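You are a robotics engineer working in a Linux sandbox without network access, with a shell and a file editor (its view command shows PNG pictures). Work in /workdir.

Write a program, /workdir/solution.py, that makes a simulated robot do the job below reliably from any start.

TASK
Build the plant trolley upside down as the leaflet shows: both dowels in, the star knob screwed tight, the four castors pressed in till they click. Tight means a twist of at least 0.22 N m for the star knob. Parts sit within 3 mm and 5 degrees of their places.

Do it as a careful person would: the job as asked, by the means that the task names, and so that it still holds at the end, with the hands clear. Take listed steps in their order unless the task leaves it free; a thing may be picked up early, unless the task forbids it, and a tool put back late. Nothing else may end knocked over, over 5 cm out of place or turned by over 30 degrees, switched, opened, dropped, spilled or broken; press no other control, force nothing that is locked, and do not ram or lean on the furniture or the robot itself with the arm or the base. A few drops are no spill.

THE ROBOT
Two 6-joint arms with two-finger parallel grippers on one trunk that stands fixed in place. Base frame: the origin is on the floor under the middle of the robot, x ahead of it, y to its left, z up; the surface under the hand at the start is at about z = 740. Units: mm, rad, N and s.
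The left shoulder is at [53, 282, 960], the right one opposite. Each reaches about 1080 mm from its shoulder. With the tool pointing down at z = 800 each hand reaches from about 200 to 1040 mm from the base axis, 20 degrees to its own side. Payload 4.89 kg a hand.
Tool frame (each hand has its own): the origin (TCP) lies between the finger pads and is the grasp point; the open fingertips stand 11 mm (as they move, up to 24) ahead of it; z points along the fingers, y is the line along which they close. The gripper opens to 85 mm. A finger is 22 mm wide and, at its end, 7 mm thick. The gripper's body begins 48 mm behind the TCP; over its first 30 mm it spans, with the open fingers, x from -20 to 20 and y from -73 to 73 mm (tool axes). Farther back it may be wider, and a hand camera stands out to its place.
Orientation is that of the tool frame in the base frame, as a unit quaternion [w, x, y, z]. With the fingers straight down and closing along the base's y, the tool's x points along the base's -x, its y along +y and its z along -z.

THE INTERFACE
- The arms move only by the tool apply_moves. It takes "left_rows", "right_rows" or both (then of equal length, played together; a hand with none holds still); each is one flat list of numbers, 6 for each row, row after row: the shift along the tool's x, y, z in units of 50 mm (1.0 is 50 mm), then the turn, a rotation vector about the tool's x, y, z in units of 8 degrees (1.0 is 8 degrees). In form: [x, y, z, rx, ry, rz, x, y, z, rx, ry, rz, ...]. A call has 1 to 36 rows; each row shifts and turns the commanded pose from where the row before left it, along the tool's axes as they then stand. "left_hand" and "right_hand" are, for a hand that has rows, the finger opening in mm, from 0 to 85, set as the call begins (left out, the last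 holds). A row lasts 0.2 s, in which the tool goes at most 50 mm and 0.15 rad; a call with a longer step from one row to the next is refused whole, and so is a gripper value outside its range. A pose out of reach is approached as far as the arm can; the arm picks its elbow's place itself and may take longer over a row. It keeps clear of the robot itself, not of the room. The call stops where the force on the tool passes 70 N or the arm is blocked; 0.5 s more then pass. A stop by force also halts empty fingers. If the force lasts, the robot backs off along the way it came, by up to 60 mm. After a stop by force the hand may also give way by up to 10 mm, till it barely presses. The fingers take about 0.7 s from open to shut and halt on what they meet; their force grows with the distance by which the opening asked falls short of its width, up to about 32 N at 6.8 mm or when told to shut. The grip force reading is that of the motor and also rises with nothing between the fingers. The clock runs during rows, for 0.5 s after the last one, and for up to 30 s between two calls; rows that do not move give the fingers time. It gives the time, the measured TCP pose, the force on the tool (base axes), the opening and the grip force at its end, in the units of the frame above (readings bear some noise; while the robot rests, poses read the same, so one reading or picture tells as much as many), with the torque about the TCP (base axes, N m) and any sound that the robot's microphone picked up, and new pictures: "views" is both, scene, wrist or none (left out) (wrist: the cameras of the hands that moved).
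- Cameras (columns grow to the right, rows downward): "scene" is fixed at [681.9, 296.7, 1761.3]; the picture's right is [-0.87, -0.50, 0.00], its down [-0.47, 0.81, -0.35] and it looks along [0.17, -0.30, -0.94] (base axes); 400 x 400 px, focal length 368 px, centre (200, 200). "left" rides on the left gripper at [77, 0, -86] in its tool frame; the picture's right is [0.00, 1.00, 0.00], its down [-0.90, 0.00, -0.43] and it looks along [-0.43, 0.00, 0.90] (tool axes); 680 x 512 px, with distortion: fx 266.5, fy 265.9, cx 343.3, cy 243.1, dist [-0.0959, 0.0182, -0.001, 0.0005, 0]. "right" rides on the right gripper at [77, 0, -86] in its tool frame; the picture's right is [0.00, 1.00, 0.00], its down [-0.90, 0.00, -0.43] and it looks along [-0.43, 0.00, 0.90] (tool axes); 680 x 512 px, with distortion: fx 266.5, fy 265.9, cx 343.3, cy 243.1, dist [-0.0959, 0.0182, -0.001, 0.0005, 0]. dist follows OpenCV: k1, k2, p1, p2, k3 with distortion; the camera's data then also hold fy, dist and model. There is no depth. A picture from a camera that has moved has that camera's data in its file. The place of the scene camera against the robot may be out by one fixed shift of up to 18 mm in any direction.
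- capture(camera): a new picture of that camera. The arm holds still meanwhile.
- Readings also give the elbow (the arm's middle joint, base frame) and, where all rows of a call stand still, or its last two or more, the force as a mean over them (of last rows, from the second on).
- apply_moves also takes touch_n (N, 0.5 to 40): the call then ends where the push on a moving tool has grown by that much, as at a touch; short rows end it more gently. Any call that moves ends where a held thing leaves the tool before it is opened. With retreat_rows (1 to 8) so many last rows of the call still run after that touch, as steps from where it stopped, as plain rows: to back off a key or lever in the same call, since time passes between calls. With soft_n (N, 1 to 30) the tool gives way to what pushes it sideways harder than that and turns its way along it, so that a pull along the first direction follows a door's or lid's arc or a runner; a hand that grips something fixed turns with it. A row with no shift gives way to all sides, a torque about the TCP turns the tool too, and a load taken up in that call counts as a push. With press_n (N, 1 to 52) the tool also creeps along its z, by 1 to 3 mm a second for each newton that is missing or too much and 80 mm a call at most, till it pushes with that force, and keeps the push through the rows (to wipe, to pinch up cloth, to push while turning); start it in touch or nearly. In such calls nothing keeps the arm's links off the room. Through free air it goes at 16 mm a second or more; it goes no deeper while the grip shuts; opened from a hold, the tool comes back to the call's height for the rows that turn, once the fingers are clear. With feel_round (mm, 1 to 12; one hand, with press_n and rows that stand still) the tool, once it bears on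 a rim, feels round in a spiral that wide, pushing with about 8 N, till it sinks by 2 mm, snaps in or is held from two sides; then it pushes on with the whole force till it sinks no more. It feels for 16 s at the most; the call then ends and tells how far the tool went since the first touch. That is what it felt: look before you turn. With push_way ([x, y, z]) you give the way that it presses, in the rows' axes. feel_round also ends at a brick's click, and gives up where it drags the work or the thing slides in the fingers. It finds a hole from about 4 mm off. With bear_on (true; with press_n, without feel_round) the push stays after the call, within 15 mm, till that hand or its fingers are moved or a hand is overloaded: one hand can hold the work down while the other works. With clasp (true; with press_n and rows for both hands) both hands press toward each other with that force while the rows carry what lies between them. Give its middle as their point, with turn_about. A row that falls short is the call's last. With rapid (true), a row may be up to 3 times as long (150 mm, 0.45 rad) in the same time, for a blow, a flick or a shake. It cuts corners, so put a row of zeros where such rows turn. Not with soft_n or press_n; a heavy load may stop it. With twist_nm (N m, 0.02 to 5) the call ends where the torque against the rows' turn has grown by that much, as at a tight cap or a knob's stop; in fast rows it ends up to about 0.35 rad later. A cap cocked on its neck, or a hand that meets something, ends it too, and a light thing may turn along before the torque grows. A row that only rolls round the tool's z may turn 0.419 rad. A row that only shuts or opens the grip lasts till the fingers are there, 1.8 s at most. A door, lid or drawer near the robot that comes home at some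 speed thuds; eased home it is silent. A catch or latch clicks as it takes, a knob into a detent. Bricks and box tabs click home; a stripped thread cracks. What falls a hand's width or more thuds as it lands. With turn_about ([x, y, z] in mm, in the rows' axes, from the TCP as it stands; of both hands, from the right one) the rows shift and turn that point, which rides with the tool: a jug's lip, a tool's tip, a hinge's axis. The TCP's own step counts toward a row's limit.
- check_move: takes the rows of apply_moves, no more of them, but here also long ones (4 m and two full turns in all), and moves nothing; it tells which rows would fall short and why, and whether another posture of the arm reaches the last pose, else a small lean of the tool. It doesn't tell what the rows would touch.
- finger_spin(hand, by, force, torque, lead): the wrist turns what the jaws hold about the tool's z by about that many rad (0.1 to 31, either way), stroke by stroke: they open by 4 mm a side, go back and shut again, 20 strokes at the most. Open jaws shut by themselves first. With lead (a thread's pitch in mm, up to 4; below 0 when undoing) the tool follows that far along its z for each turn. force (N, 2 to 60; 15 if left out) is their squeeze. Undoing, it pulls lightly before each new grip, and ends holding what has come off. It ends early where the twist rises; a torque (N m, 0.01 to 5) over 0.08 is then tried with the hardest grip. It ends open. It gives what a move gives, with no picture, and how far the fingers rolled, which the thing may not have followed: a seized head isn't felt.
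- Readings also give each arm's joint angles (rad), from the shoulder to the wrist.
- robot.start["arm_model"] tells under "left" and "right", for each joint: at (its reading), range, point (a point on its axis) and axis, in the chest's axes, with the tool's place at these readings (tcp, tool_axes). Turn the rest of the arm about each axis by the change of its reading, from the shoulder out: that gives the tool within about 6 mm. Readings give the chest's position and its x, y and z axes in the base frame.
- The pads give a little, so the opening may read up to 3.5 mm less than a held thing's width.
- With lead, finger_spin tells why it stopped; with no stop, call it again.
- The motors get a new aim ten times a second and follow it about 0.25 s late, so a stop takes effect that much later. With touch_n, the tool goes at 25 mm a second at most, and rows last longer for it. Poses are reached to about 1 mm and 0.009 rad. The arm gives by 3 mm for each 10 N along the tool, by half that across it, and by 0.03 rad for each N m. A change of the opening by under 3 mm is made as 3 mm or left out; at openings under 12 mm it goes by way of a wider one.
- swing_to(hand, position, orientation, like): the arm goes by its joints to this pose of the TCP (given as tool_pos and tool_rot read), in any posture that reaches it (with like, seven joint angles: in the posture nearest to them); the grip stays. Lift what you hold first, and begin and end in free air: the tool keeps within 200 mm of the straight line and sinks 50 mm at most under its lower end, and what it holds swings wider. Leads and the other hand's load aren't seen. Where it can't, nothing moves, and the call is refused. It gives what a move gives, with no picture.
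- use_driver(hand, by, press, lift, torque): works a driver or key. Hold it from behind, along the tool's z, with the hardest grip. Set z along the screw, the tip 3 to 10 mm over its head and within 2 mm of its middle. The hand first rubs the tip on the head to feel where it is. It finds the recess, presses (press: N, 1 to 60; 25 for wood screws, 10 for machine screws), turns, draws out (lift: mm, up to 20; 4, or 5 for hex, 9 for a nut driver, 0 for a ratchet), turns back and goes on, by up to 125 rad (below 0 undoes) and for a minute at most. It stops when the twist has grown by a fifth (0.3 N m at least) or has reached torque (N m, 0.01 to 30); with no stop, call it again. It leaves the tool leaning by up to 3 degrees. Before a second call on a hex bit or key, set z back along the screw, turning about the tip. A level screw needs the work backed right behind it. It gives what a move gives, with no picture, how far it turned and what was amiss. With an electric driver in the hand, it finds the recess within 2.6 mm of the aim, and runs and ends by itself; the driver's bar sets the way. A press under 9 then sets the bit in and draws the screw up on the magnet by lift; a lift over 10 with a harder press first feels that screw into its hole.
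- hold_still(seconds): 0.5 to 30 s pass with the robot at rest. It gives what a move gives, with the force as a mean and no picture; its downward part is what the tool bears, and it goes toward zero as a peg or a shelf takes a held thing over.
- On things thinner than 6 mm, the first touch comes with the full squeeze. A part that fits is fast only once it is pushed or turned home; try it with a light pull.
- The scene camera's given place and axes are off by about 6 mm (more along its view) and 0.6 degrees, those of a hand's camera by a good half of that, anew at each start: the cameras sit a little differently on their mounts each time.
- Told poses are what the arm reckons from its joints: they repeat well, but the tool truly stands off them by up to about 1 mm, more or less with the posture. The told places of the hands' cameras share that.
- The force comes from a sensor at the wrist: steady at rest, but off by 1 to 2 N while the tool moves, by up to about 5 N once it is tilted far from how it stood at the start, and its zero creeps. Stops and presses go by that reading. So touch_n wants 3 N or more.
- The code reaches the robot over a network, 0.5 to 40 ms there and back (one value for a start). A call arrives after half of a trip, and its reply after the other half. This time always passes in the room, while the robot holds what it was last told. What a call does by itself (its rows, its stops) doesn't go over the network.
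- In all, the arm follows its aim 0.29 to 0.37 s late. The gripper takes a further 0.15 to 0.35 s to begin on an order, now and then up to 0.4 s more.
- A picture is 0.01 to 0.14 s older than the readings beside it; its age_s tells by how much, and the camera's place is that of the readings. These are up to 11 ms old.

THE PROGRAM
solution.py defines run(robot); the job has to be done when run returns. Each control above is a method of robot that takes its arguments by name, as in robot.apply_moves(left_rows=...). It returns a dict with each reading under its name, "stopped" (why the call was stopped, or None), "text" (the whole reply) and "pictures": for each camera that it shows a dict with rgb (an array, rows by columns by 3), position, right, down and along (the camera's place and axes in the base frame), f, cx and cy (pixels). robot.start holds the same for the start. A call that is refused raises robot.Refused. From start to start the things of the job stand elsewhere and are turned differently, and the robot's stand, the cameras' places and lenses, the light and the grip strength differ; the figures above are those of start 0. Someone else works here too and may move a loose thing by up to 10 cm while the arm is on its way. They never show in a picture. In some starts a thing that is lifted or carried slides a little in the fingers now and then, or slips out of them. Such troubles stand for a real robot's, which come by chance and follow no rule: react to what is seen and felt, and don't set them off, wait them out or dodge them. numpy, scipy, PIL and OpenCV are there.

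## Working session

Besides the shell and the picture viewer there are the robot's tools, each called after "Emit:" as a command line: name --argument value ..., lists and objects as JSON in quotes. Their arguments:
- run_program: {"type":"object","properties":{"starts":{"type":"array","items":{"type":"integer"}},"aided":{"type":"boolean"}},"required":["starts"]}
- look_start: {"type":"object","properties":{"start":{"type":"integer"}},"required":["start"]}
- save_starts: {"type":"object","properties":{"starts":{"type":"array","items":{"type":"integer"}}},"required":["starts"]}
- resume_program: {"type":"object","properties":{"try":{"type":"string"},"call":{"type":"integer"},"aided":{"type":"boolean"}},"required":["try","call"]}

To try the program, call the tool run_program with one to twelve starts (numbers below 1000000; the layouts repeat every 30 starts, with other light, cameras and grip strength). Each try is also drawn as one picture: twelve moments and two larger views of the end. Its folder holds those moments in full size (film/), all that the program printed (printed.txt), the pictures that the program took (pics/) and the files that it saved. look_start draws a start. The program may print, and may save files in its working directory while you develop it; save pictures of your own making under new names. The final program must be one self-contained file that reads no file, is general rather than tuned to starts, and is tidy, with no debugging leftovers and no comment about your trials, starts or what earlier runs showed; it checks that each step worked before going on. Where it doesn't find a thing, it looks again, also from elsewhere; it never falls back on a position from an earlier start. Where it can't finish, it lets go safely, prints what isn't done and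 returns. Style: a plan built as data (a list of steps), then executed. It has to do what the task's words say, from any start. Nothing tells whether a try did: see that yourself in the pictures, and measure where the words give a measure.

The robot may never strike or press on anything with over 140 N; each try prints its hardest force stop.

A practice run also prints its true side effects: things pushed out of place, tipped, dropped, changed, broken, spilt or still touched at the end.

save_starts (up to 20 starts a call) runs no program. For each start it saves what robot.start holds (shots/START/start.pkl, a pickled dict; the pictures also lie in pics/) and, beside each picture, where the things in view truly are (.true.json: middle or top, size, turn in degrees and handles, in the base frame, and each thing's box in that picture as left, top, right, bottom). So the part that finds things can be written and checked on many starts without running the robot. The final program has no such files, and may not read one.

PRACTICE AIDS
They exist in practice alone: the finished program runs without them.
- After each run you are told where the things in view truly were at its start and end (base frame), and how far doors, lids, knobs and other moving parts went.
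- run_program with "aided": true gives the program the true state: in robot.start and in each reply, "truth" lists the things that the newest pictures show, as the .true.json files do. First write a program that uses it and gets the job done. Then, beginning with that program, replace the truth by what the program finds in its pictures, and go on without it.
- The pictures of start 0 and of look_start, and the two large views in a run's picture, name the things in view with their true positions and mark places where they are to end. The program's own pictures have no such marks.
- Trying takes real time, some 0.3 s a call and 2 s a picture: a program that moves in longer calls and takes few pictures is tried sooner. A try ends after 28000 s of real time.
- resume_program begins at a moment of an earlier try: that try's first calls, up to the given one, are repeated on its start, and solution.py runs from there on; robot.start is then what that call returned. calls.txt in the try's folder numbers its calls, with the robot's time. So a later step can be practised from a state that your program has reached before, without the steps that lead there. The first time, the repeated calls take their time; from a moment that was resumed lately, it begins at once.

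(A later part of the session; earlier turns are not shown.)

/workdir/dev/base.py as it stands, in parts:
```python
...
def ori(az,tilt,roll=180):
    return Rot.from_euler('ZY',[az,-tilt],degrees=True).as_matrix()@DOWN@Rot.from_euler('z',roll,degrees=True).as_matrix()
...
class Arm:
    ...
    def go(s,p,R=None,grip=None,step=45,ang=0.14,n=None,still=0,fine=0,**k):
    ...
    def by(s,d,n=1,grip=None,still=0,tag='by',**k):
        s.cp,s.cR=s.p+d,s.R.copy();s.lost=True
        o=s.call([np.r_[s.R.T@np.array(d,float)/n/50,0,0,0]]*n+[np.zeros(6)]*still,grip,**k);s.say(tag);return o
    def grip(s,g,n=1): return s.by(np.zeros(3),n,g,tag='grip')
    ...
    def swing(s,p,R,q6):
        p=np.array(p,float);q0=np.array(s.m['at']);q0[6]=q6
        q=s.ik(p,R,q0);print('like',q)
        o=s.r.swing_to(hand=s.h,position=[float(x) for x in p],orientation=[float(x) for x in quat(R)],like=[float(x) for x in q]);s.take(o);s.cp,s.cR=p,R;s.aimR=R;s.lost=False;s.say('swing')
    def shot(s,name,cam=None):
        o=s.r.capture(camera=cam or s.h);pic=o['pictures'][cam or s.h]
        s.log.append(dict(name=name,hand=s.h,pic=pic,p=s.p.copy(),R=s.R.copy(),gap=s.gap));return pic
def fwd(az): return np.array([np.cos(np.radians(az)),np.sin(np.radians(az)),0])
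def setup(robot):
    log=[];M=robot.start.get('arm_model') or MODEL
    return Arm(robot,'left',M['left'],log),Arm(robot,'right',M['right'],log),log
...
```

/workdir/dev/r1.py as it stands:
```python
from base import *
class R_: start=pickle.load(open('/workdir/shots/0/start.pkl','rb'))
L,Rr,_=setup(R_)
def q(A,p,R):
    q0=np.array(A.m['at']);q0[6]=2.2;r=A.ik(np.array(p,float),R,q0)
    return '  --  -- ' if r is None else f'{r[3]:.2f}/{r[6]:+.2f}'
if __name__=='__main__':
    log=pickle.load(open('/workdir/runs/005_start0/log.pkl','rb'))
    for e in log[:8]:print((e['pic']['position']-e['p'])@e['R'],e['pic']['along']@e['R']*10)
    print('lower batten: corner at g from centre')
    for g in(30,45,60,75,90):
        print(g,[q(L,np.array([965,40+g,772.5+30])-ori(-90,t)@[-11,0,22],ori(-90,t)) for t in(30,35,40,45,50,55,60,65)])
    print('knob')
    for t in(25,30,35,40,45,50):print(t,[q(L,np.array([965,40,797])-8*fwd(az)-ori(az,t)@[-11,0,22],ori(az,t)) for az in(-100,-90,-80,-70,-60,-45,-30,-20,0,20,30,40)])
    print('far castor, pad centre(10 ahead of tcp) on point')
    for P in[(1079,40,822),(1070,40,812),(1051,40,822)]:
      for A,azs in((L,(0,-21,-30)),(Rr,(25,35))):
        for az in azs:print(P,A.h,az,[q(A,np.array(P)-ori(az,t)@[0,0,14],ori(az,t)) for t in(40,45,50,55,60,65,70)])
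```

Emit:
resume_program --try "runs/012_start0" --call 257

```text
start 0: the program ran to its end; ended at 528 s after 25 calls; force stops 0; side effects: none; picture: runs/013_start0/film.png
truly, at the start (base frame, mm): lower batten middle [935.0, 302.0, 774.0], turned 0.0 degrees; upper batten middle [935.0, 388.0, 774.0], turned 0.0 degrees; locating dowel middle [840.0, 230.0, 768.0], turned -90.0 degrees; locating dowel middle [900.0, 230.0, 768.0], turned -90.0 degrees; star knob middle [850.0, -130.0, 766.0], turned 0.0 degrees; stem castor middle [845.0, -224.0, 790.0], turned -90.0 degrees; stem castor middle [845.0, -309.0, 790.0], turned -90.0 degrees; stem castor middle [925.0, -224.0, 790.0], turned -90.0 degrees; stem castor middle [925.0, -309.0, 790.0], turned -90.0 degrees; seat cover middle [962.0, -519.0, 798.0], its own corners [[832.0, -636.0, 799.0], [1080.0, -641.0, 799.0], [1087.0, -409.0, 799.0], [839.0, -404.0, 799.0]], 100% lying open; stool seat board middle [960.0, -520.0, 789.0], turned 0.0 degrees; trolley deck middle [965.0, 40.0, 776.0], turned -90.0 degrees
truly, at the end (base frame, mm): lower batten middle [965.0, 39.0, 779.0], turned -92.0 degrees; upper batten middle [966.0, 39.0, 779.0], turned -3.0 degrees; locating dowel middle [963.0, -20.0, 773.0], turned -83.0 degrees; locating dowel middle [967.0, 100.0, 773.0], turned -82.0 degrees; star knob middle [965.0, 40.0, 799.0], turned -15.0 degrees; stem castor middle [845.0, -224.0, 790.0], turned -90.0 degrees; stem castor middle [845.0, -309.0, 790.0], turned -90.0 degrees; stem castor middle [925.0, -224.0, 790.0], turned -90.0 degrees; stem castor middle [925.0, -309.0, 790.0], turned -90.0 degrees; trolley deck middle [965.0, 40.0, 776.0], turned -92.0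 degrees; trolley kit board middle [965.0, 40.0, 756.0], turned -90.0 degrees; trolley leaflet middle [1254.0, 88.0, 873.0], turned -90.0 degrees; seat cover middle [962.0, -519.0, 798.0], its own corners [[832.0, -636.0, 799.0], [1080.0, -641.0, 799.0], [1087.0, -409.0, 799.0], [839.0, -404.0, 799.0]], 100% lying open; stool seat board middle [960.0, -520.0, 789.0], turned 0.0 degrees
.4] T[0.12 0.48 0.47] gap 35.7 gf 31.8 q[0.9  2.57]  
   tz 0.46 az -50.5 [ 0.13 -0.4  -0.54]
 508.9 l go p[959.9  46.5 820.7] e[ 0.1 -0.3  0.5] er[-0.1  0.   0.6] F[-1.1 -0.6  4.7] T[ 0.34 -0.36  0.29] gap 35.7 gf 32.1 q[0.88 2.51]  
   tz 0.30 az -53.5 [ 0.55 -0.06  0.14]
 510.3 l go p[960.3  46.8 820.6] e[ 0.1 -0.3  0.4] er[-0.2  0.   0.7] F[-5.5 -0.4  5.9] T[ 0.47 -0.35  0.3 ] gap 35.7 gf 32.1 q[0.86 2.45]  
   tz 0.34 az -56.4 [ 0.6  -0.2   0.18]
 511.8 l go p[960.7  47.2 820.5] e[ 0.1 -0.1  0.3] er[-0.3 -0.2  0.9] F[-1.9  0.5  5.8] T[ 0.45 -0.4   0.21] gap 35.7 gf 31.9 q[0.83 2.4 ]  
   tz 0.22 az -59.0 [ 0.55 -0.18  0.26]
 513.3 l go p[961.1  47.4 820.5] e[ 0.1 -0.1  0.3] er[-0.2 -0.2  0.9] F[-1.6  1.4  4.4] T[ 0.42 -0.43  0.29] gap 36.0 gf 32.3 q[0.8  2.33]  
   tz 0.30 az -62.0 [ 0.61 -0.17  0.21]
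 514.8 l go p[961.4  47.5 820.5] e[ 0.  -0.2  0.3] er[-0.1 -0.2  1.1] F[ 6.9 -3.   4.7] T[0.17 0.17 0.92] gap 36.0 gf 31.6 q[0.77 2.27]  
   tz 0.88 az -64.7 [ 0.59 -0.23 -0.71]
 516.2 l go p[961.8  47.8 820.4] e[ 0.  -0.1  0.2] er[-0.2 -0.3  1.1] F[-3.5  2.1  4.1] T[ 0.45 -0.06  0.19] gap 36.0 gf 31.5 q[0.73 2.2 ]  
   tz 0.21 az -67.8 [ 0.29 -0.4   0.03]
 517.7 l go p[962.1  47.9 820.2] e[-0.1 -0.1  0. ] er[-0.2 -0.2  1.1] F[-4.1  2.7  2.5] T[ 0.28 -0.35  0.47] gap 36.3 gf 31.8 q[0.69 2.14]  
   tz 0.50 az -70.9 [ 0.63 -0.15 -0.03]
 519.2 l go p[962.5  48.1 820.1] e[-0.1 -0.  -0.1] er[-0.4 -0.1  1.5] F[-0.7  2.   3.3] T[0.56 0.41 0.34] gap 36.3 gf 32.0 q[0.65 2.08]  
   tz 0.34 az -73.5 [ 0.08 -0.65 -0.41]
 520.6 l go p[963.   48.3 820. ] e[-0.   0.1 -0.2] er[-0.3  0.1  1.7] F[-3.6  2.5  5. ] T[0.34 0.18 0.39] gap 36.9 gf 31.8 q[0.59 2.01]  
   tz 0.42 az -76.5 [ 0.21 -0.37 -0.34]
 522.1 l go p[963.4  47.8 820. ] e[-0.1 -0.5 -0.2] er[-0.2  0.1  1.7] F[-4.3  3.3  3.5] T[0.53 0.29 0.39] gap 37.2 gf 31.6 q[0.53 1.94]  
   tz 0.42 az -79.5 [ 0.15 -0.57 -0.41]
 523.6 l go p[963.8  47.7 819.9] e[-0.1 -0.7 -0.3] er[-0.2  0.2  1.7] F[-0.4 -1.4  1.9] T[ 0.03 -0.43  1.04] gap 37.5 gf 31.3 q[0.45 1.87]  
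   tz 1.04 az -82.5 [ 1.04  0.03 -0.43]
 524.6 l hold p[963.8  47.8 819.8] e[-0.1 -0.6 -0.4] er[-0.3  0.1  1.2] F[-2.4  0.5  3.9] T[ 0.4   0.24 -0.12] gap 37.5 gf 31.9 q[0.44 1.85]  
 526.5 l grip p[963.3  48.  819.3] e[-0.5  0.2 -0.5] er[ 0.3 -0.2 -1.5] F[ 0.2 -1.   1.9] T[ 0.35  0.05 -0.06] gap 54.0 gf 0.1 q[0.41 1.82]  
 527.6 l hold p[963.3  47.9 819.4] e[-0.5  0.1 -0.4] er[ 0.3 -0.2 -1.5] F[ 0.1 -0.8  2.3] T[ 0.38  0.05 -0.05] gap 54.0 gf 0.0 q[0.41 1.82]
```

```bash
cd /workdir; cat runs/013_start0/printed.txt | cut -c1-200
```

```text
 495.4 l go p[957.3  43.6 820.9] e[ 0.  -0.2  0.7] er[-0.1  0.2  0. ] F[ 1.3 -1.1  4.4] T[0.24 0.46 0.04] gap 35.7 gf 31.6 q[0.98 2.96]  
   tz 0.04 az -27.1 [ 0.03 -0.52 -0.03]
 496.9 l go p[957.5  43.9 820.8] e[-0.  -0.3  0.6] er[-0.1  0.1 -0. ] F[ 2.  -1.5  5. ] T[0.35 0.22 0.17] gap 35.7 gf 31.5 q[0.98 2.91]  
   tz 0.17 az -30.1 [ 0.26 -0.37  0.02]
 498.4 l go p[957.7  44.2 820.8] e[-0.  -0.4  0.6] er[-0.2  0.1  0.4] F[ 1.3 -1.   4.7] T[0.16 0.39 0.18] gap 35.7 gf 31.4 q[0.98 2.87]  
   tz 0.18 az -32.8 [ 0.07 -0.41 -0.18]
 499.9 l go p[958.   44.7 820.7] e[ 0.  -0.3  0.5] er[-0.1  0.1  0.1] F[ 2.  -1.1  4.4] T[-0.07  0.34  0.1 ] gap 35.7 gf 31.2 q[0.97 2.82]  
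   tz 0.10 az -36.0 [-0.11 -0.23 -0.25]
 501.3 l go p[958.2  45.  820.7] e[-0.1 -0.3  0.5] er[-0.3  0.1  0.2] F[ 2.2 -1.3  5.8] T[0.23 0.46 0.22] gap 35.7 gf 31.8 q[0.96 2.77]  
   tz 0.22 az -39.2 [ 0.08 -0.5  -0.23]
 502.8 l go p[958.6  45.4 820.7] e[ 0.1 -0.2  0.5] er[-0.3  0.1  0.3] F[ 2.4 -1.8  6.4] T[0.15 0.46 0.26] gap 35.7 gf 31.8 q[0.95 2.72]  
   tz 0.26 az -42.0 [ 0.05 -0.44 -0.32]
 504.3 l go p[958.9  45.8 820.7] e[ 0.1 -0.2  0.5] er[-0.5 -0.2  0.5] F[ 1.4 -2.7  6.7] T[0.2  0.27 0.39] gap 35.7 gf 31.2 q[0.94 2.67]  
   tz 0.40 az -44.7 [ 0.25 -0.33 -0.31]
 505.8 l go p[959.3  46.2 820.6] e[ 0.1 -0.1  0.4] er[-0.3  0.   0.3] F[ 2.1 -2.   4.2] T[ 0.13 -0.31  0.41] gap 35.7 gf 31.9 q[0.92 2.62]  
   tz 0.41 az -47.9 [ 0.51  0.11 -0.06]
 507.4 l go p[959.6  46.5 820.5] e[ 0.1 -0.   0.3] er[-0.4 -0.2  0.7] F[ 3.1 -1.8  6.4] T[0.12 0.48 0.47] gap 35.7 gf 31.8 q[0.9  2.57]  
   tz 0.46 az -50.5 [ 0.13 -0.4  -0.54]
 508.9 l go p[959.9  46.5 820.7] e[ 0.1 -0.3  0.5] er[-0.1  0.   0.6] F[-1.1 -0.6  4.7] T[ 0.34 -0.36  0.29] gap 35.7 gf 32.1 q[0.88 2.51]  
   tz 0.30 az -53.5 [ 0.55 -0.06  0.14]
 510.3 l go p[960.3  46.8 820.6] e[ 0.1 -0.3  0.4] er[-0.2  0.   0.7] F[-5.5 -0.4  5.9] T[ 0.47 -0.35  0.3 ] gap 35.7 gf 32.1 q[0.86 2.45]  
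   tz 0.34 az -56.4 [ 0.6  -0.2   0.18]
 511.8 l go p[960.7  47.2 820.5] e[ 0.1 -0.1  0.3] er[-0.3 -0.2  0.9] F[-1.9  0.5  5.8] T[ 0.45 -0.4   0.21] gap 35.7 gf 31.9 q[0.83 2.4 ]  
   tz 0.22 az -59.0 [ 0.55 -0.18  0.26]
 513.3 l go p[961.1  47.4 820.5] e[ 0.1 -0.1  0.3] er[-0.2 -0.2  0.9] F[-1.6  1.4  4.4] T[ 0.42 -0.43  0.29] gap 36.0 gf 32.3 q[0.8  2.33]  
   tz 0.30 az -62.0 [ 0.61 -0.17  0.21]
 514.8 l go p[961.4  47.5 820.5] e[ 0.  -0.2  0.3] er[-0.1 -0.2  1.1] F[ 6.9 -3.   4.7] T[0.17 0.17 0.92] gap 36.0 gf 31.6 q[0.77 2.27]  
   tz 0.88 az -64.7 [ 0.59 -0.23 -0.71]
 516.2 l go p[961.8  47.8 820.4] e[ 0.  -0.1  0.2] er[-0.2 -0.3  1.1] F[-3.5  2.1  4.1] T[ 0.45 -0.06  0.19] gap 36.0 gf 31.5 q[0.73 2.2 ]  
   tz 0.21 az -67.8 [ 0.29 -0.4   0.03]
 517.7 l go p[962.1  47.9 820.2] e[-0.1 -0.1  0. ] er[-0.2 -0.2  1.1] F[-4.1  2.7  2.5] T[ 0.28 -0.35  0.47] gap 36.3 gf 31.8 q[0.69 2.14]  
   tz 0.50 az -70.9 [ 0.63 -0.15 -0.03]
 519.2 l go p[962.5  48.1 820.1] e[-0.1 -0.  -0.1] er[-0.4 -0.1  1.5] F[-0.7  2.   3.3] T[0.56 0.41 0.34] gap 36.3 gf 32.0 q[0.65 2.08]  
   tz 0.34 az -73.5 [ 0.08 -0.65 -0.41]
 520.6 l go p[963.   48.3 820. ] e[-0.   0.1 -0.2] er[-0.3  0.1  1.7] F[-3.6  2.5  5. ] T[0.34 0.18 0.39] gap 36.9 gf 31.8 q[0.59 2.01]  
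   tz 0.42 az -76.5 [ 0.21 -0.37 -0.34]
 522.1 l go p[963.4  47.8 820. ] e[-0.1 -0.5 -0.2] er[-0.2  0.1  1.7] F[-4.3  3.3  3.5] T[0.53 0.29 0.39] gap 37.2 gf 31.6 q[0.53 1.94]  
   tz 0.42 az -79.5 [ 0.15 -0.57 -0.41]
 523.6 l go p[963.8  47.7 819.9] e[-0.1 -0.7 -0.3] er[-0.2  0.2  1.7] F[-0.4 -1.4  1.9] T[ 0.03 -0.43  1.04] gap 37.5 gf 31.3 q[0.45 1.87]  
   tz 1.04 az -82.5 [ 1.04  0.03 -0.43]
 524.6 l hold p[963.8  47.8 819.8] e[-0.1 -0.6 -0.4] er[-0.3  0.1  1.2] F[-2.4  0.5  3.9] T[ 0.4   0.24 -0.12] gap 37.5 gf 31.9 q[0.44 1.85]  
 526.5 l grip p[963.3  48.  819.3] e[-0.5  0.2 -0.5] er[ 0.3 -0.2 -1.5] F[ 0.2 -1.   1.9] T[ 0.35  0.05 -0.06] gap 54.0 gf 0.1 q[0.41 1.82]  
 527.6 l hold p[963.3  47.9 819.4] e[-0.5  0.1 -0.4] er[ 0.3 -0.2 -1.5] F[ 0.1 -0.8  2.3] T[ 0.38  0.05 -0.05] gap 54.0 gf 0.0 q[0.41 1.82]  
```

```bash
cd /workdir; rm -f /tmp/m.png; python3 - <<'E'
import pickle,cv2,numpy as np
l=pickle.load(open('runs/004_start0/log.pkl','rb'))
a=l[10]['pic']['rgb'];b=l[12]['pic']['rgb'];c=l[7]['pic']['rgb'];d=l[11]['pic']['rgb']
cv2.imwrite('/tmp/m.png',np.vstack([np.hstack([a,b]),np.hstack([c,d])])[:,:,::-1])
for i in (10,11,12):print(l[i]['pic']['position'],l[i]['pic']['along'])
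E
```

```text
[ 879.5 -266.8  993.2] [ 0.0643  0.0454 -0.9969]
[ 848.4 -136.1  963.9] [ 0.0652  0.0438 -0.997 ]
[ 692.2 -277.1  932.5] [ 0.6071  0.3505 -0.7131]
```

View /tmp/m.png

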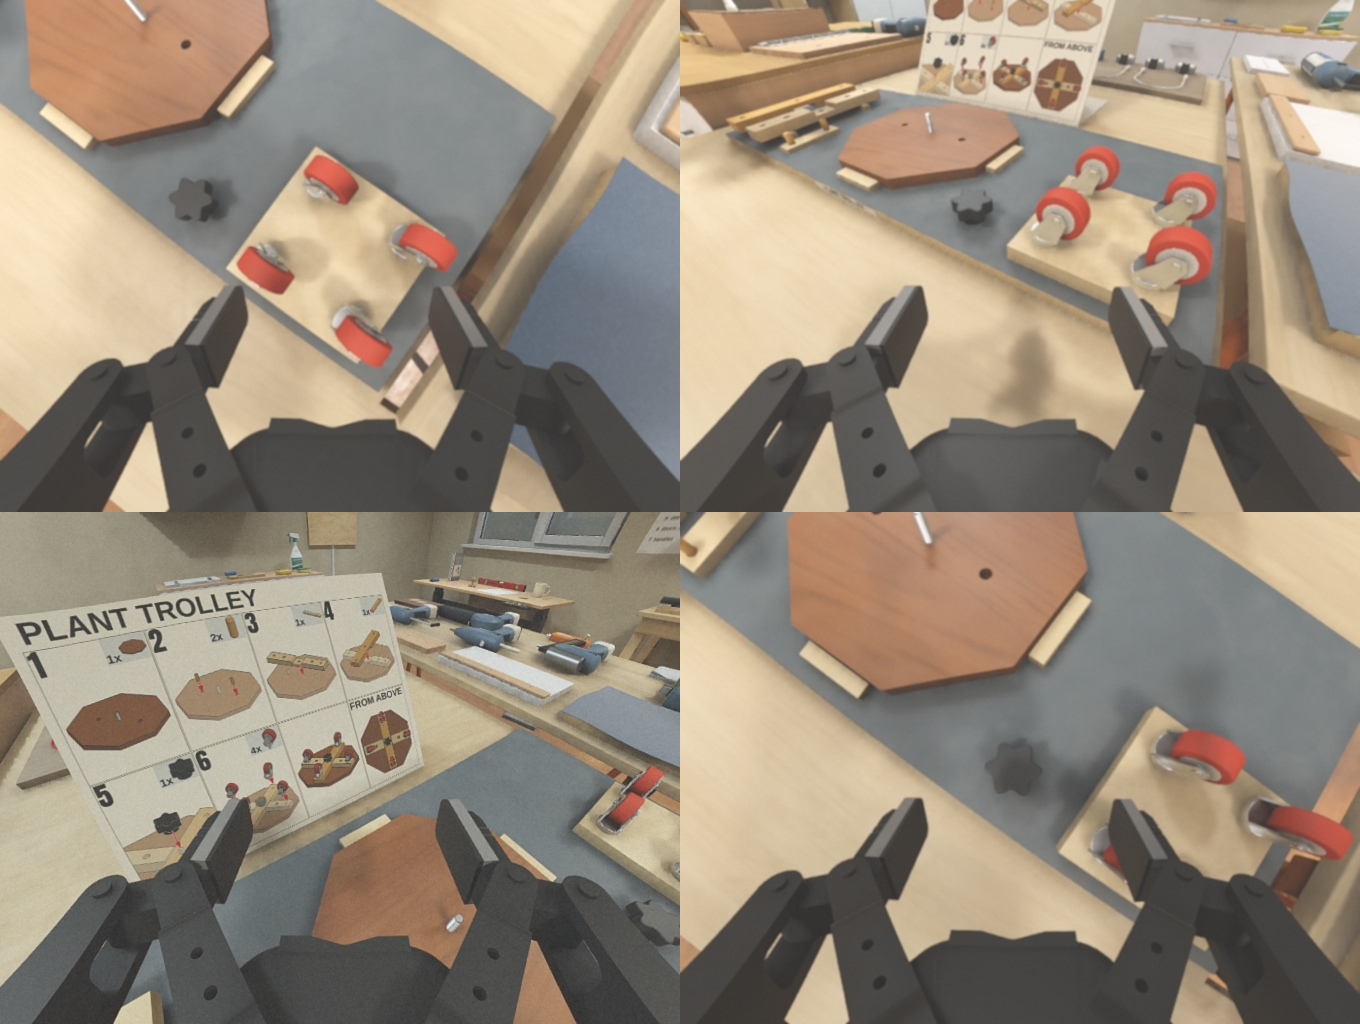

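```bash
cd /workdir/dev; cat > r2.py <<'E'
from r1 import *
T=(40,50,55,60,65,70,75,80)
print('lean',T)
for name,H in(('far',(1065,40)),('left',(965,140)),('right',(965,-60)),('near',(865,40))):
  for A,azs in((L,(0,-21,-30,-45,-60,-90)),(Rr,(0,25,35,50,70,90))):
    for az in azs:
      for tr in(-1,1):
        P=np.array([*H,788+25+15])+tr*6*fwd(az)
        print(name,A.h,az,'trail',tr,[q(A,P-ori(az,t)@[0,0,10],ori(az,t)) for t in T])
for H in((845,-214.5),(925,-214.5),(845,-299.5),(925,-299.5)):
  for A,azs in((L,(-40,-90)),(Rr,(90,-90,0))):
    for az in azs:
        P=np.array([*H,769+25])+[0,-6,0]
        print(H,A.h,az,[q(A,P-ori(az,t)@[0,0,10],ori(az,t)) for t in T])
E
python3 r2.py | sed "s/'//g"
```

```text
lean (40, 50, 55, 60, 65, 70, 75, 80)
far left 0 trail -1 [  --  -- , 0.09/+3.33, 0.21/+3.31, 0.24/+3.29, 0.20/+3.27,   --  -- ,   --  -- ,   --  -- ]
far left 0 trail 1 [  --  -- ,   --  -- ,   --  -- ,   --  -- ,   --  -- ,   --  -- ,   --  -- ,   --  -- ]
far left -21 trail -1 [  --  -- , 0.39/+3.04, 0.45/+3.05, 0.47/+3.06, 0.47/+3.07, 0.43/+3.08, 0.35/+3.10, 0.19/+3.11]
far left -21 trail 1 [  --  -- , 0.18/+3.04, 0.29/+3.05, 0.32/+3.06, 0.31/+3.07, 0.26/+3.08, 0.08/+3.10,   --  -- ]
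far left -30 trail -1 [  --  -- , 0.37/+2.91, 0.43/+2.93, 0.46/+2.95, 0.45/+2.98, 0.40/+3.01, 0.31/+3.04, 0.07/+3.07]
far left -30 trail 1 [  --  -- , 0.15/+2.91, 0.27/+2.93, 0.30/+2.96, 0.29/+2.98, 0.21/+3.01,   --  -- ,   --  -- ]
far left -45 trail -1 [  --  -- , 0.16/+2.67, 0.25/+2.71, 0.27/+2.76, 0.23/+2.81,   --  -- ,   --  -- ,   --  -- ]
far left -45 trail 1 [  --  -- ,   --  -- ,   --  -- ,   --  -- ,   --  -- ,   --  -- ,   --  -- ,   --  -- ]
far left -60 trail -1 [  --  -- ,   --  -- ,   --  -- ,   --  -- ,   --  -- ,   --  -- ,   --  -- ,   --  -- ]
far left -60 trail 1 [  --  -- ,   --  -- ,   --  -- ,   --  -- ,   --  -- ,   --  -- ,   --  -- ,   --  -- ]
far left -90 trail -1 [  --  -- ,   --  -- ,   --  -- ,   --  -- ,   --  -- ,   --  -- ,   --  -- ,   --  -- ]
far left -90 trail 1 [  --  -- ,   --  -- ,   --  -- ,   --  -- ,   --  -- ,   --  -- ,   --  -- ,   --  -- ]
far right 0 trail -1 [  --  -- ,   --  -- ,   --  -- ,   --  -- ,   --  -- ,   --  -- ,   --  -- ,   --  -- ]
far right 0 trail 1 [  --  -- ,   --  -- ,   --  -- ,   --  -- ,   --  -- ,   --  -- ,   --  -- ,   --  -- ]
far right 25 trail -1 [  --  -- ,   --  -- ,   --  -- ,   --  -- ,   --  -- ,   --  -- ,   --  -- ,   --  -- ]
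far right 25 trail 1 [  --  -- ,   --  -- ,   --  -- ,   --  -- ,   --  -- ,   --  -- ,   --  -- ,   --  -- ]
far right 35 trail -1 [  --  -- ,   --  -- ,   --  -- ,   --  -- ,   --  -- ,   --  -- ,   --  -- ,   --  -- ]
far right 35 trail 1 [  --  -- ,   --  -- ,   --  -- ,   --  -- ,   --  -- ,   --  -- ,   --  -- ,   --  -- ]
far right 50 trail -1 [  --  -- ,   --  -- ,   --  -- ,   --  -- ,   --  -- ,   --  -- ,   --  -- ,   --  -- ]
far right 50 trail 1 [  --  -- ,   --  -- ,   --  -- ,   --  -- ,   --  -- ,   --  -- ,   --  -- ,   --  -- ]
far right 70 trail -1 [  --  -- ,   --  -- ,   --  -- ,   --  -- ,   --  -- ,   --  -- ,   --  -- ,   --  -- ]
far right 70 trail 1 [  --  -- ,   --  -- ,   --  -- ,   --  -- ,   --  -- ,   --  -- ,   --  -- ,   --  -- ]
far right 90 trail -1 [  --  -- ,   --  -- ,   --  -- ,   --  -- ,   --  -- ,   --  -- ,   --  -- ,   --  -- ]
far right 90 trail 1 [  --  -- ,   --  -- ,   --  -- ,   --  -- ,   --  -- ,   --  -- ,   --  -- ,   --  -- ]
left left 0 trail -1 [1.09/+3.29, 1.16/+3.27, 1.18/+3.26, 1.18/+3.25, 1.17/+3.23, 1.15/+3.22, 1.12/+3.20, 1.07/+3.18]
left left 0 trail 1 [1.03/+3.29, 1.11/+3.27, 1.12/+3.26, 1.13/+3.24, 1.12/+3.23, 1.10/+3.21, 1.07/+3.20, 1.02/+3.18]
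left left -21 trail -1 [1.13/+2.95, 1.21/+2.97, 1.23/+2.98, 1.24/+3.00, 1.23/+3.02, 1.21/+3.04, 1.18/+3.07, 1.14/+3.09]
left left -21 trail 1 [1.07/+2.95, 1.16/+2.97, 1.18/+2.99, 1.18/+3.00, 1.18/+3.02, 1.16/+3.05, 1.13/+3.07, 1.08/+3.09]
left left -30 trail -1 [1.12/+2.79, 1.20/+2.83, 1.22/+2.86, 1.22/+2.89, 1.21/+2.92, 1.19/+2.96, 1.16/+3.00, 1.11/+3.05]
left left -30 trail 1 [1.06/+2.80, 1.14/+2.84, 1.16/+2.86, 1.17/+2.89, 1.16/+2.93, 1.14/+2.97, 1.11/+3.01, 1.06/+3.05]
left left -45 trail -1 [1.06/+2.52, 1.13/+2.58, 1.15/+2.62, 1.15/+2.66, 1.14/+2.72, 1.11/+2.79, 1.06/+2.87, 0.99/+2.95]
left left -45 trail 1 [1.00/+2.53, 1.08/+2.59, 1.10/+2.63, 1.11/+2.67, 1.09/+2.73, 1.06/+2.80, 1.01/+2.87, 0.94/+2.96]
left left -60 trail -1 [0.94/+2.22, 1.01/+2.26, 1.03/+2.30, 1.04/+2.35, 1.02/+2.42, 0.98/+2.51, 0.91/+2.63, 0.81/+2.78]
left left -60 trail 1 [0.89/+2.23, 0.97/+2.28, 0.99/+2.32, 0.99/+2.37, 0.98/+2.44, 0.94/+2.53, 0.87/+2.65, 0.76/+2.79]
left left -90 trail -1 [0.35/+1.54, 0.41/+1.48, 0.43/+1.44, 0.44/+1.40, 0.43/+1.34, 0.41/+1.27, 0.36/+1.15, 0.19/+0.96]
left left -90 trail 1 [0.33/+1.56, 0.40/+1.50, 0.42/+1.47, 0.43/+1.42, 0.43/+1.37, 0.41/+1.30, 0.37/+1.20, 0.24/+1.02]
left right 0 trail -1 [  --  -- ,   --  -- ,   --  -- ,   --  -- ,   --  -- ,   --  -- ,   --  -- ,   --  -- ]
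left right 0 trail 1 [  --  -- ,   --  -- ,   --  -- ,   --  -- ,   --  -- ,   --  -- ,   --  -- ,   --  -- ]
left right 25 trail -1 [0.25/+3.13, 0.48/+3.13, 0.53/+3.14, 0.55/+3.14, 0.54/+3.14, 0.51/+3.14, 0.45/+3.14, 0.33/+3.14]
left right 25 trail 1 [  --  -- , 0.34/+3.13, 0.40/+3.14, 0.43/+3.14, 0.42/+3.14, 0.38/+3.14, 0.29/+3.14,   --  -- ]
left right 35 trail -1 [0.28/+2.97, 0.51/+3.00, 0.55/+3.01, 0.57/+3.02, 0.57/+3.04, 0.53/+3.06, 0.47/+3.08, 0.37/+3.10]
left right 35 trail 1 [  --  -- , 0.37/+3.00, 0.43/+3.01, 0.45/+3.03, 0.45/+3.04, 0.41/+3.06, 0.32/+3.08, 0.13/+3.10]
left right 50 trail -1 [0.13/+2.72, 0.43/+2.77, 0.48/+2.80, 0.50/+2.84, 0.48/+2.88, 0.43/+2.93, 0.33/+2.98, 0.07/+3.03]
left right 50 trail 1 [  --  -- , 0.27/+2.78, 0.34/+2.81, 0.37/+2.84, 0.34/+2.88, 0.27/+2.93,   --  -- ,   --  -- ]
left right 70 trail -1 [  --  -- ,   --  -- ,   --  -- ,   --  -- ,   --  -- ,   --  -- ,   --  -- ,   --  -- ]
left right 70 trail 1 [  --  -- ,   --  -- ,   --  -- ,   --  -- ,   --  -- ,   --  -- ,   --  -- ,   --  -- ]
left right 90 trail -1 [  --  -- ,   --  -- ,   --  -- ,   --  -- ,   --  -- ,   --  -- ,   --  -- ,   --  -- ]
left right 90 trail 1 [  --  -- ,   --  -- ,   --  -- ,   --  -- ,   --  -- ,   --  -- ,   --  -- ,   --  -- ]
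right left 0 trail -1 [0.52/+3.47, 0.64/+3.44, 0.66/+3.41, 0.66/+3.38, 0.64/+3.35, 0.59/+3.31, 0.52/+3.27, 0.41/+3.23]
right left 0 trail 1 [0.41/+3.47, 0.55/+3.43, 0.58/+3.41, 0.58/+3.38, 0.55/+3.34, 0.50/+3.31, 0.42/+3.27, 0.27/+3.23]
right left -21 trail -1 [0.68/+3.13, 0.80/+3.13, 0.83/+3.13, 0.84/+3.14, 0.83/+3.14, 0.81/+3.14, 0.77/+3.14, 0.71/+3.14]
right left -21 trail 1 [0.58/+3.13, 0.72/+3.13, 0.75/+3.13, 0.76/+3.14, 0.76/+3.14, 0.73/+3.14, 0.69/+3.14, 0.62/+3.14]
right left -30 trail -1 [0.69/+2.99, 0.81/+3.01, 0.84/+3.02, 0.85/+3.03, 0.85/+3.05, 0.83/+3.07, 0.79/+3.08, 0.73/+3.10]
right left -30 trail 1 [0.60/+2.99, 0.73/+3.01, 0.77/+3.02, 0.78/+3.03, 0.77/+3.05, 0.75/+3.07, 0.71/+3.08, 0.64/+3.10]
right left -45 trail -1 [0.65/+2.74, 0.77/+2.78, 0.80/+2.81, 0.81/+2.85, 0.80/+2.89, 0.77/+2.93, 0.72/+2.98, 0.64/+3.03]
right left -45 trail 1 [0.56/+2.74, 0.70/+2.79, 0.73/+2.82, 0.74/+2.85, 0.73/+2.89, 0.69/+2.94, 0.64/+2.98, 0.55/+3.03]
right left -60 trail -1 [0.52/+2.46, 0.65/+2.52, 0.68/+2.56, 0.68/+2.61, 0.66/+2.68, 0.61/+2.75, 0.52/+2.84, 0.36/+2.93]
right left -60 trail 1 [0.42/+2.47, 0.57/+2.53, 0.60/+2.57, 0.61/+2.62, 0.58/+2.69, 0.52/+2.76, 0.42/+2.84, 0.20/+2.94]
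right left -90 trail -1 [  --  -- ,   --  -- ,   --  -- ,   --  -- ,   --  -- ,   --  -- ,   --  -- ,   --  -- ]
right left -90 trail 1 [  --  -- ,   --  -- ,   --  -- ,   --  -- ,   --  -- ,   --  -- ,   --  -- ,   --  -- ]
right right 0 trail -1 [0.93/+3.37, 1.00/+3.34, 1.02/+3.32, 1.03/+3.30, 1.01/+3.28, 0.99/+3.25, 0.95/+3.23, 0.89/+3.20]
right right 0 trail 1 [0.86/+3.36, 0.95/+3.34, 0.97/+3.32, 0.97/+3.30, 0.96/+3.28, 0.93/+3.25, 0.89/+3.23, 0.83/+3.20]
right right 25 trail -1 [1.00/+2.96, 1.09/+2.98, 1.11/+3.00, 1.12/+3.01, 1.11/+3.03, 1.09/+3.05, 1.06/+3.07, 1.01/+3.09]
right right 25 trail 1 [0.93/+2.96, 1.03/+2.98, 1.05/+3.00, 1.06/+3.01, 1.06/+3.03, 1.04/+3.05, 1.00/+3.07, 0.95/+3.10]
right right 35 trail -1 [0.98/+2.79, 1.07/+2.83, 1.09/+2.86, 1.10/+2.89, 1.09/+2.92, 1.07/+2.96, 1.03/+3.00, 0.98/+3.05]
right right 35 trail 1 [0.92/+2.80, 1.01/+2.84, 1.04/+2.86, 1.04/+2.89, 1.04/+2.93, 1.01/+2.96, 0.97/+3.01, 0.92/+3.05]
right right 50 trail -1 [0.91/+2.52, 1.00/+2.58, 1.02/+2.62, 1.02/+2.66, 1.01/+2.72, 0.97/+2.79, 0.92/+2.87, 0.84/+2.95]
right right 50 trail 1 [0.85/+2.53, 0.94/+2.59, 0.96/+2.63, 0.97/+2.67, 0.95/+2.73, 0.92/+2.80, 0.86/+2.87, 0.78/+2.96]
right right 70 trail -1 [0.70/+2.11, 0.80/+2.15, 0.82/+2.18, 0.83/+2.23, 0.81/+2.29, 0.77/+2.38, 0.69/+2.51, 0.53/+2.68]
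right right 70 trail 1 [0.65/+2.12, 0.75/+2.16, 0.78/+2.20, 0.78/+2.25, 0.77/+2.31, 0.72/+2.40, 0.63/+2.53, 0.46/+2.69]
right right 90 trail -1 [  --  -- , 0.27/+1.62, 0.31/+1.60, 0.34/+1.57, 0.36/+1.55, 0.36/+1.52, 0.35/+1.47, 0.33/+1.39]
right right 90 trail 1 [  --  -- , 0.22/+1.64, 0.28/+1.62, 0.31/+1.60, 0.33/+1.58, 0.34/+1.55, 0.33/+1.52, 0.31/+1.47]
near left 0 trail -1 [1.30/+3.42, 1.35/+3.39, 1.36/+3.37, 1.36/+3.34, 1.35/+3.31, 1.33/+3.28, 1.29/+3.25, 1.25/+3.22]
near left 0 trail 1 [1.26/+3.41, 1.31/+3.38, 1.32/+3.36, 1.32/+3.34, 1.31/+3.31, 1.29/+3.28, 1.25/+3.25, 1.21/+3.21]
near left -21 trail -1 [1.37/+3.07, 1.44/+3.08, 1.45/+3.08, 1.46/+3.09, 1.45/+3.10, 1.44/+3.11, 1.41/+3.11, 1.37/+3.12]
near left -21 trail 1 [1.32/+3.07, 1.39/+3.08, 1.41/+3.08, 1.41/+3.09, 1.41/+3.10, 1.39/+3.11, 1.36/+3.11, 1.32/+3.12]
near left -30 trail -1 [1.37/+2.92, 1.44/+2.94, 1.46/+2.96, 1.46/+2.98, 1.46/+3.00, 1.44/+3.03, 1.41/+3.05, 1.37/+3.08]
near left -30 trail 1 [1.32/+2.92, 1.39/+2.95, 1.41/+2.97, 1.42/+2.98, 1.41/+3.01, 1.40/+3.03, 1.37/+3.06, 1.33/+3.08]
near left -45 trail -1 [1.34/+2.65, 1.41/+2.70, 1.43/+2.74, 1.43/+2.78, 1.42/+2.82, 1.40/+2.88, 1.36/+2.94, 1.31/+3.00]
near left -45 trail 1 [1.30/+2.66, 1.37/+2.71, 1.38/+2.74, 1.39/+2.78, 1.38/+2.83, 1.35/+2.88, 1.32/+2.94, 1.27/+3.01]
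near left -60 trail -1 [1.27/+2.36, 1.34/+2.42, 1.35/+2.46, 1.35/+2.51, 1.34/+2.57, 1.31/+2.66, 1.26/+2.76, 1.19/+2.87]
near left -60 trail 1 [1.23/+2.38, 1.30/+2.43, 1.31/+2.47, 1.32/+2.52, 1.30/+2.59, 1.27/+2.67, 1.22/+2.77, 1.15/+2.88]
near left -90 trail -1 [0.97/+1.70, 1.01/+1.66, 1.03/+1.64, 1.04/+1.62, 1.05/+1.60, 1.05/+1.58, 1.05/+1.55, 1.04/+1.51]
near left -90 trail 1 [0.95/+1.71, 1.00/+1.68, 1.02/+1.67, 1.03/+1.65, 1.04/+1.64, 1.04/+1.63, 1.04/+1.61, 1.03/+1.60]
near right 0 trail -1 [1.11/+3.50, 1.17/+3.46, 1.18/+3.43, 1.18/+3.40, 1.16/+3.37, 1.13/+3.33, 1.09/+3.28, 1.04/+3.24]
near right 0 trail 1 [1.06/+3.49, 1.12/+3.45, 1.14/+3.43, 1.13/+3.40, 1.12/+3.36, 1.09/+3.32, 1.05/+3.28, 0.99/+3.24]
near right 25 trail -1 [1.21/+3.08, 1.29/+3.09, 1.31/+3.09, 1.31/+3.10, 1.31/+3.11, 1.29/+3.11, 1.26/+3.12, 1.22/+3.13]
near right 25 trail 1 [1.16/+3.08, 1.24/+3.09, 1.26/+3.10, 1.26/+3.10, 1.26/+3.11, 1.24/+3.11, 1.21/+3.12, 1.17/+3.13]
near right 35 trail -1 [1.22/+2.92, 1.29/+2.94, 1.31/+2.96, 1.32/+2.98, 1.31/+3.00, 1.30/+3.03, 1.27/+3.05, 1.22/+3.08]
near right 35 trail 1 [1.17/+2.92, 1.24/+2.95, 1.26/+2.96, 1.27/+2.98, 1.27/+3.01, 1.25/+3.03, 1.22/+3.06, 1.17/+3.08]
near right 50 trail -1 [1.19/+2.66, 1.26/+2.71, 1.28/+2.74, 1.28/+2.78, 1.27/+2.83, 1.25/+2.88, 1.21/+2.94, 1.16/+3.00]
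near right 50 trail 1 [1.14/+2.66, 1.21/+2.71, 1.23/+2.75, 1.23/+2.79, 1.22/+2.83, 1.20/+2.89, 1.16/+2.94, 1.11/+3.01]
near right 70 trail -1 [1.07/+2.26, 1.14/+2.31, 1.15/+2.35, 1.15/+2.40, 1.14/+2.47, 1.11/+2.56, 1.05/+2.67, 0.95/+2.81]
near right 70 trail 1 [1.02/+2.28, 1.10/+2.33, 1.11/+2.37, 1.12/+2.42, 1.10/+2.49, 1.06/+2.58, 1.00/+2.69, 0.91/+2.82]
near right 90 trail -1 [0.83/+1.82, 0.89/+1.81, 0.91/+1.81, 0.93/+1.82, 0.94/+1.83, 0.93/+1.86, 0.91/+1.92, 0.86/+2.04]
near right 90 trail 1 [0.80/+1.84, 0.87/+1.83, 0.89/+1.83, 0.91/+1.84, 0.91/+1.86, 0.91/+1.90, 0.88/+1.97, 0.82/+2.11]
(845, -214.5) left -40 [0.72/+3.01, 0.83/+3.02, 0.85/+3.04, 0.86/+3.05, 0.84/+3.06, 0.82/+3.08, 0.77/+3.09, 0.70/+3.11]
(845, -214.5) left -90 [0.16/+2.08, 0.37/+2.11, 0.41/+2.14, 0.41/+2.19, 0.37/+2.25, 0.26/+2.34,   --  -- ,   --  -- ]
(845, -214.5) right 90 [1.19/+1.41, 1.20/+1.32, 1.19/+1.26, 1.18/+1.19, 1.16/+1.11, 1.14/+0.99, 1.09/+0.84, 1.01/+0.63]
(845, -214.5) right -90 [0.77/+5.07, 0.65/+5.18, 0.58/+5.24, 0.49/+5.32, 0.37/+5.42, 0.10/+5.54,   --  -- ,   --  -- ]
(845, -214.5) right 0 [1.62/+3.22, 1.66/+3.21, 1.67/+3.21, 1.67/+3.20, 1.65/+3.19, 1.63/+3.18, 1.60/+3.17, 1.56/+3.16]
(925, -214.5) left -40 [  --  -- , 0.22/+2.99, 0.30/+3.01, 0.32/+3.02, 0.29/+3.04, 0.20/+3.06,   --  -- ,   --  -- ]
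(925, -214.5) left -90 [  --  -- ,   --  -- ,   --  -- ,   --  -- ,   --  -- ,   --  -- ,   --  -- ,   --  -- ]
(925, -214.5) right 90 [0.77/+1.42, 0.78/+1.34, 0.77/+1.29, 0.76/+1.23, 0.73/+1.15, 0.70/+1.04, 0.63/+0.89, 0.49/+0.68]
(925, -214.5) right -90 [  --  -- ,   --  -- ,   --  -- ,   --  -- ,   --  -- ,   --  -- ,   --  -- ,   --  -- ]
(925, -214.5) right 0 [1.33/+3.21, 1.39/+3.20, 1.40/+3.20, 1.40/+3.19, 1.39/+3.18, 1.36/+3.18, 1.33/+3.17, 1.28/+3.16]
(845, -299.5) left -40 [  --  -- , 0.34/+3.08, 0.39/+3.09, 0.41/+3.09, 0.39/+3.10, 0.33/+3.11, 0.20/+3.12,   --  -- ]
(845, -299.5) left -90 [  --  -- ,   --  -- ,   --  -- ,   --  -- ,   --  -- ,   --  -- ,   --  -- ,   --  -- ]
(845, -299.5) right 90 [1.18/+1.27, 1.16/+1.16, 1.15/+1.10, 1.12/+1.01, 1.09/+0.92, 1.05/+0.79, 0.98/+0.64, 0.88/+0.46]
(845, -299.5) right -90 [0.97/+4.94, 0.90/+5.04, 0.86/+5.10, 0.82/+5.17, 0.76/+5.26, 0.69/+5.38, 0.59/+5.53, 0.40/+5.74]
(845, -299.5) right 0 [1.69/+3.12, 1.73/+3.12, 1.74/+3.12, 1.74/+3.12, 1.73/+3.13, 1.71/+3.13, 1.67/+3.13, 1.63/+3.14]
(925, -299.5) left -40 [  --  -- ,   --  -- ,   --  -- ,   --  -- ,   --  -- ,   --  -- ,   --  -- ,   --  -- ]
(925, -299.5) left -90 [  --  -- ,   --  -- ,   --  -- ,   --  -- ,   --  -- ,   --  -- ,   --  -- ,   --  -- ]
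(925, -299.5) right 90 [0.76/+1.30, 0.74/+1.20, 0.71/+1.14, 0.68/+1.06, 0.63/+0.96, 0.56/+0.85, 0.44/+0.69, 0.13/+0.50]
(925, -299.5) right -90 [0.41/+4.92, 0.25/+5.01,   --  -- ,   --  -- ,   --  -- ,   --  -- ,   --  -- ,   --  -- ]
(925, -299.5) right 0 [1.41/+3.12, 1.46/+3.12, 1.47/+3.12, 1.47/+3.13, 1.46/+3.13, 1.44/+3.13, 1.41/+3.13, 1.36/+3.14]
```

```bash
cd /workdir; tail -2 runs/013_start0/calls.txt
cat > dev/e10.py <<'E'
def run(robot):
    L,Rr,log=setup(robot)
    try:
        L.by(90*UP,3,still=1)
        L.go([850,200,1000],ori(-60,45));L.shot('over')
        Rr.swing([750,-300,950],ori(35,45),2.6)
        Rr.go([735,-310,830],ori(30,80),still=2);Rr.shot('side')
        Rr.go([760,-310,900],ori(30,60));
        R=ori(90,55)
        Rr.go([845,-340,900],R,grip=48,still=2);Rr.shot('above')
        P=np.array([845,-299.5-6,769+26]);t=P-R@[0,0,10]
        Rr.go(t+50*UP,R,still=2);Rr.shot('pre')
        Rr.go(t,step=15,still=2);Rr.shot('at')
        Rr.grip(0);Rr.shot('shut')
        for k in range(3):Rr.by(5*UP,2,still=2)
        Rr.by(80*UP,4,still=2);Rr.shot('held')
        Rr.go([800,-100,950],ori(90,55),still=2);Rr.shot('held2')
        L.go([680,-30,930],ori(-30,85),still=2);L.shot('view')
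    finally:
        pickle.dump(log,open('log.pkl','wb'))
E
cat dev/base.py dev/e10.py > solution.py
```

```text
281 527.6 s hold_still
282 527.6 s capture
```

Emit:
resume_program --try "runs/013_start0" --call 282

```text
start 0: the program ran to its end; ended at 556 s after 24 calls; force stops 0; side effects: tro castor2 is still touched; picture: runs/014_start0/film.png
truly, at the start (base frame, mm): lower batten middle [935.0, 302.0, 774.0], turned 0.0 degrees; upper batten middle [935.0, 388.0, 774.0], turned 0.0 degrees; locating dowel middle [840.0, 230.0, 768.0], turned -90.0 degrees; locating dowel middle [900.0, 230.0, 768.0], turned -90.0 degrees; star knob middle [850.0, -130.0, 766.0], turned 0.0 degrees; stem castor middle [845.0, -224.0, 790.0], turned -90.0 degrees; stem castor middle [845.0, -309.0, 790.0], turned -90.0 degrees; stem castor middle [925.0, -224.0, 790.0], turned -90.0 degrees; stem castor middle [925.0, -309.0, 790.0], turned -90.0 degrees; seat cover middle [962.0, -519.0, 798.0], its own corners [[832.0, -636.0, 799.0], [1080.0, -641.0, 799.0], [1087.0, -409.0, 799.0], [839.0, -404.0, 799.0]], 100% lying open; stool seat board middle [960.0, -520.0, 789.0], turned 0.0 degrees; trolley deck middle [965.0, 40.0, 776.0], turned -90.0 degrees
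truly, at the end (base frame, mm): lower batten middle [965.0, 39.0, 779.0], turned -92.0 degrees; upper batten middle [966.0, 39.0, 779.0], turned -3.0 degrees; locating dowel middle [963.0, -20.0, 773.0], turned -83.0 degrees; star knob middle [965.0, 40.0, 799.0], turned -15.0 degrees; stem castor middle [845.0, -224.0, 790.0], turned -90.0 degrees; stem castor middle [800.0, -95.0, 939.0], turned -90.0 degrees; stem castor middle [925.0, -224.0, 790.0], turned -90.0 degrees; stem castor middle [925.0, -309.0, 790.0], turned -90.0 degrees; trolley kit board middle [965.0, 40.0, 756.0], turned -90.0 degrees; trolley deck middle [965.0, 40.0, 776.0], turned -92.0 degrees
 529.1 l by p[962.4  48.  909.7] e[-0.8 -0.3  0.2] er[0. 0. 0.] F[-0.4 -0.3  2.6] T[ 0.35 -0.01 -0.04] gap 54.0 gf 0.0 q[0.33 1.82]  
 530.8 l go p[849.  200.  999.7] e[-1.   0.  -0.3] er[-0.2 -0.   0.3] F[-0.8 -0.7  1.3] T[ 0.27 -0.03  0.02] gap 54.0 gf 0.0 q[1.4  2.16]  
like [-0.21  0.43  0.    1.94  2.97  1.03  2.5 ]
 534.7 r swing p[ 750.  -299.7  950.2] e[0.  0.3 0.2] er[-0.   0.  -0.3] F[0.6 1.3 1.1] T[-0.27  0.06 -0.07] gap 85.2 gf 0.0 q[1.94 2.5 ]  
 536.8 r go p[ 735.3 -309.5  830.1] e[0.3 0.5 0.1] er[-0.1  0.1  0. ] F[0.9 2.6 1.5] T[-0.28  0.13 -0.25] gap 85.2 gf 0.1 q[1.94 2.95]  
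 538.1 r go p[ 760.  -310.5  900.2] e[ 0.  -0.5  0.2] er[0.3 0.  0.3] F[0.8 1.7 0.8] T[-0.25  0.07 -0.16] gap 85.2 gf 0.1 q[2.01 2.68]  
 540.8 r go p[ 845.2 -340.4  900.1] e[ 0.2 -0.4  0.1] er[0.  0.1 0. ] F[0.8 1.3 3.1] T[-0.55 -0.03  0.12] gap 48.3 gf 0.1 q[1.07 1.04]  
 542.3 r go p[ 844.8 -313.4  850.8] e[-0.2  0.3  0.1] er[0.  0.1 0. ] F[1.  1.5 3.3] T[-0.58 -0.04  0.15] gap 48.3 gf 0.1 q[1.13 1.09]  
 544.2 r go p[ 845.  -313.8  800.7] e[ 0.  -0.1 -0. ] er[0.  0.1 0. ] F[1.  1.3 3.4] T[-0.58 -0.02  0.14] gap 48.3 gf 0.0 q[1.15 1.09]  
 545.7 r grip p[ 845.  -313.8  800.8] e[0.  0.  0.1] er[0. 0. 0.] F[0.7 1.4 3.5] T[-0.56 -0.01  0.14] gap 26.4 gf 31.7 q[1.15 1.09]  
 547.2 r by p[ 844.8 -313.8  805.6] e[-0.2  0.  -0.2] er[0. 0. 0.] F[0.8 1.6 2.3] T[-0.53 -0.02  0.11] gap 26.4 gf 32.0 q[1.15 1.09]  
 548.7 r by p[ 844.9 -313.7  810.4] e[ 0.1  0.1 -0.2] er[0. 0. 0.] F[0.9 1.2 2.3] T[-0.53 -0.01  0.12] gap 26.4 gf 31.7 q[1.14 1.09]  
 550.2 r by p[ 845.  -313.7  815.2] e[ 0.1  0.  -0.2] er[0. 0. 0.] F[1.1 1.2 2. ] T[-0.47  0.    0.16] gap 26.4 gf 32.5 q[1.14 1.09]  
 552.1 r by p[ 845.  -313.6  895.5] e[0.  0.1 0.3] er[0. 0. 0.] F[0.9 1.7 2.2] T[-0.53 -0.01  0.11] gap 26.4 gf 31.9 q[1.1  1.09]  
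 554.2 r go p[ 799.6 -100.2  949.4] e[-0.4 -0.2 -0.6] er[0.  0.1 0. ] F[1.  1.3 2.6] T[-0.54 -0.03  0.15] gap 26.4 gf 31.8 q[1.3  1.54]  
 556.3 l go p[693.1 -13.2 935.2] e[13.1 16.8  5.2] er[ 4.1  1.4 -2.2] F[ 0.3 -1.4  1.9] T[0.32 0.2  0.08] gap 54.0 gf 0.1 q[1.81 3.06]  {'left hand out of reach, approached as far as the arm can': 'row 7 (row 7: joint 6 at its end (1 is at the shoulder); short by 22.0 mm and 0.087 rad)
```

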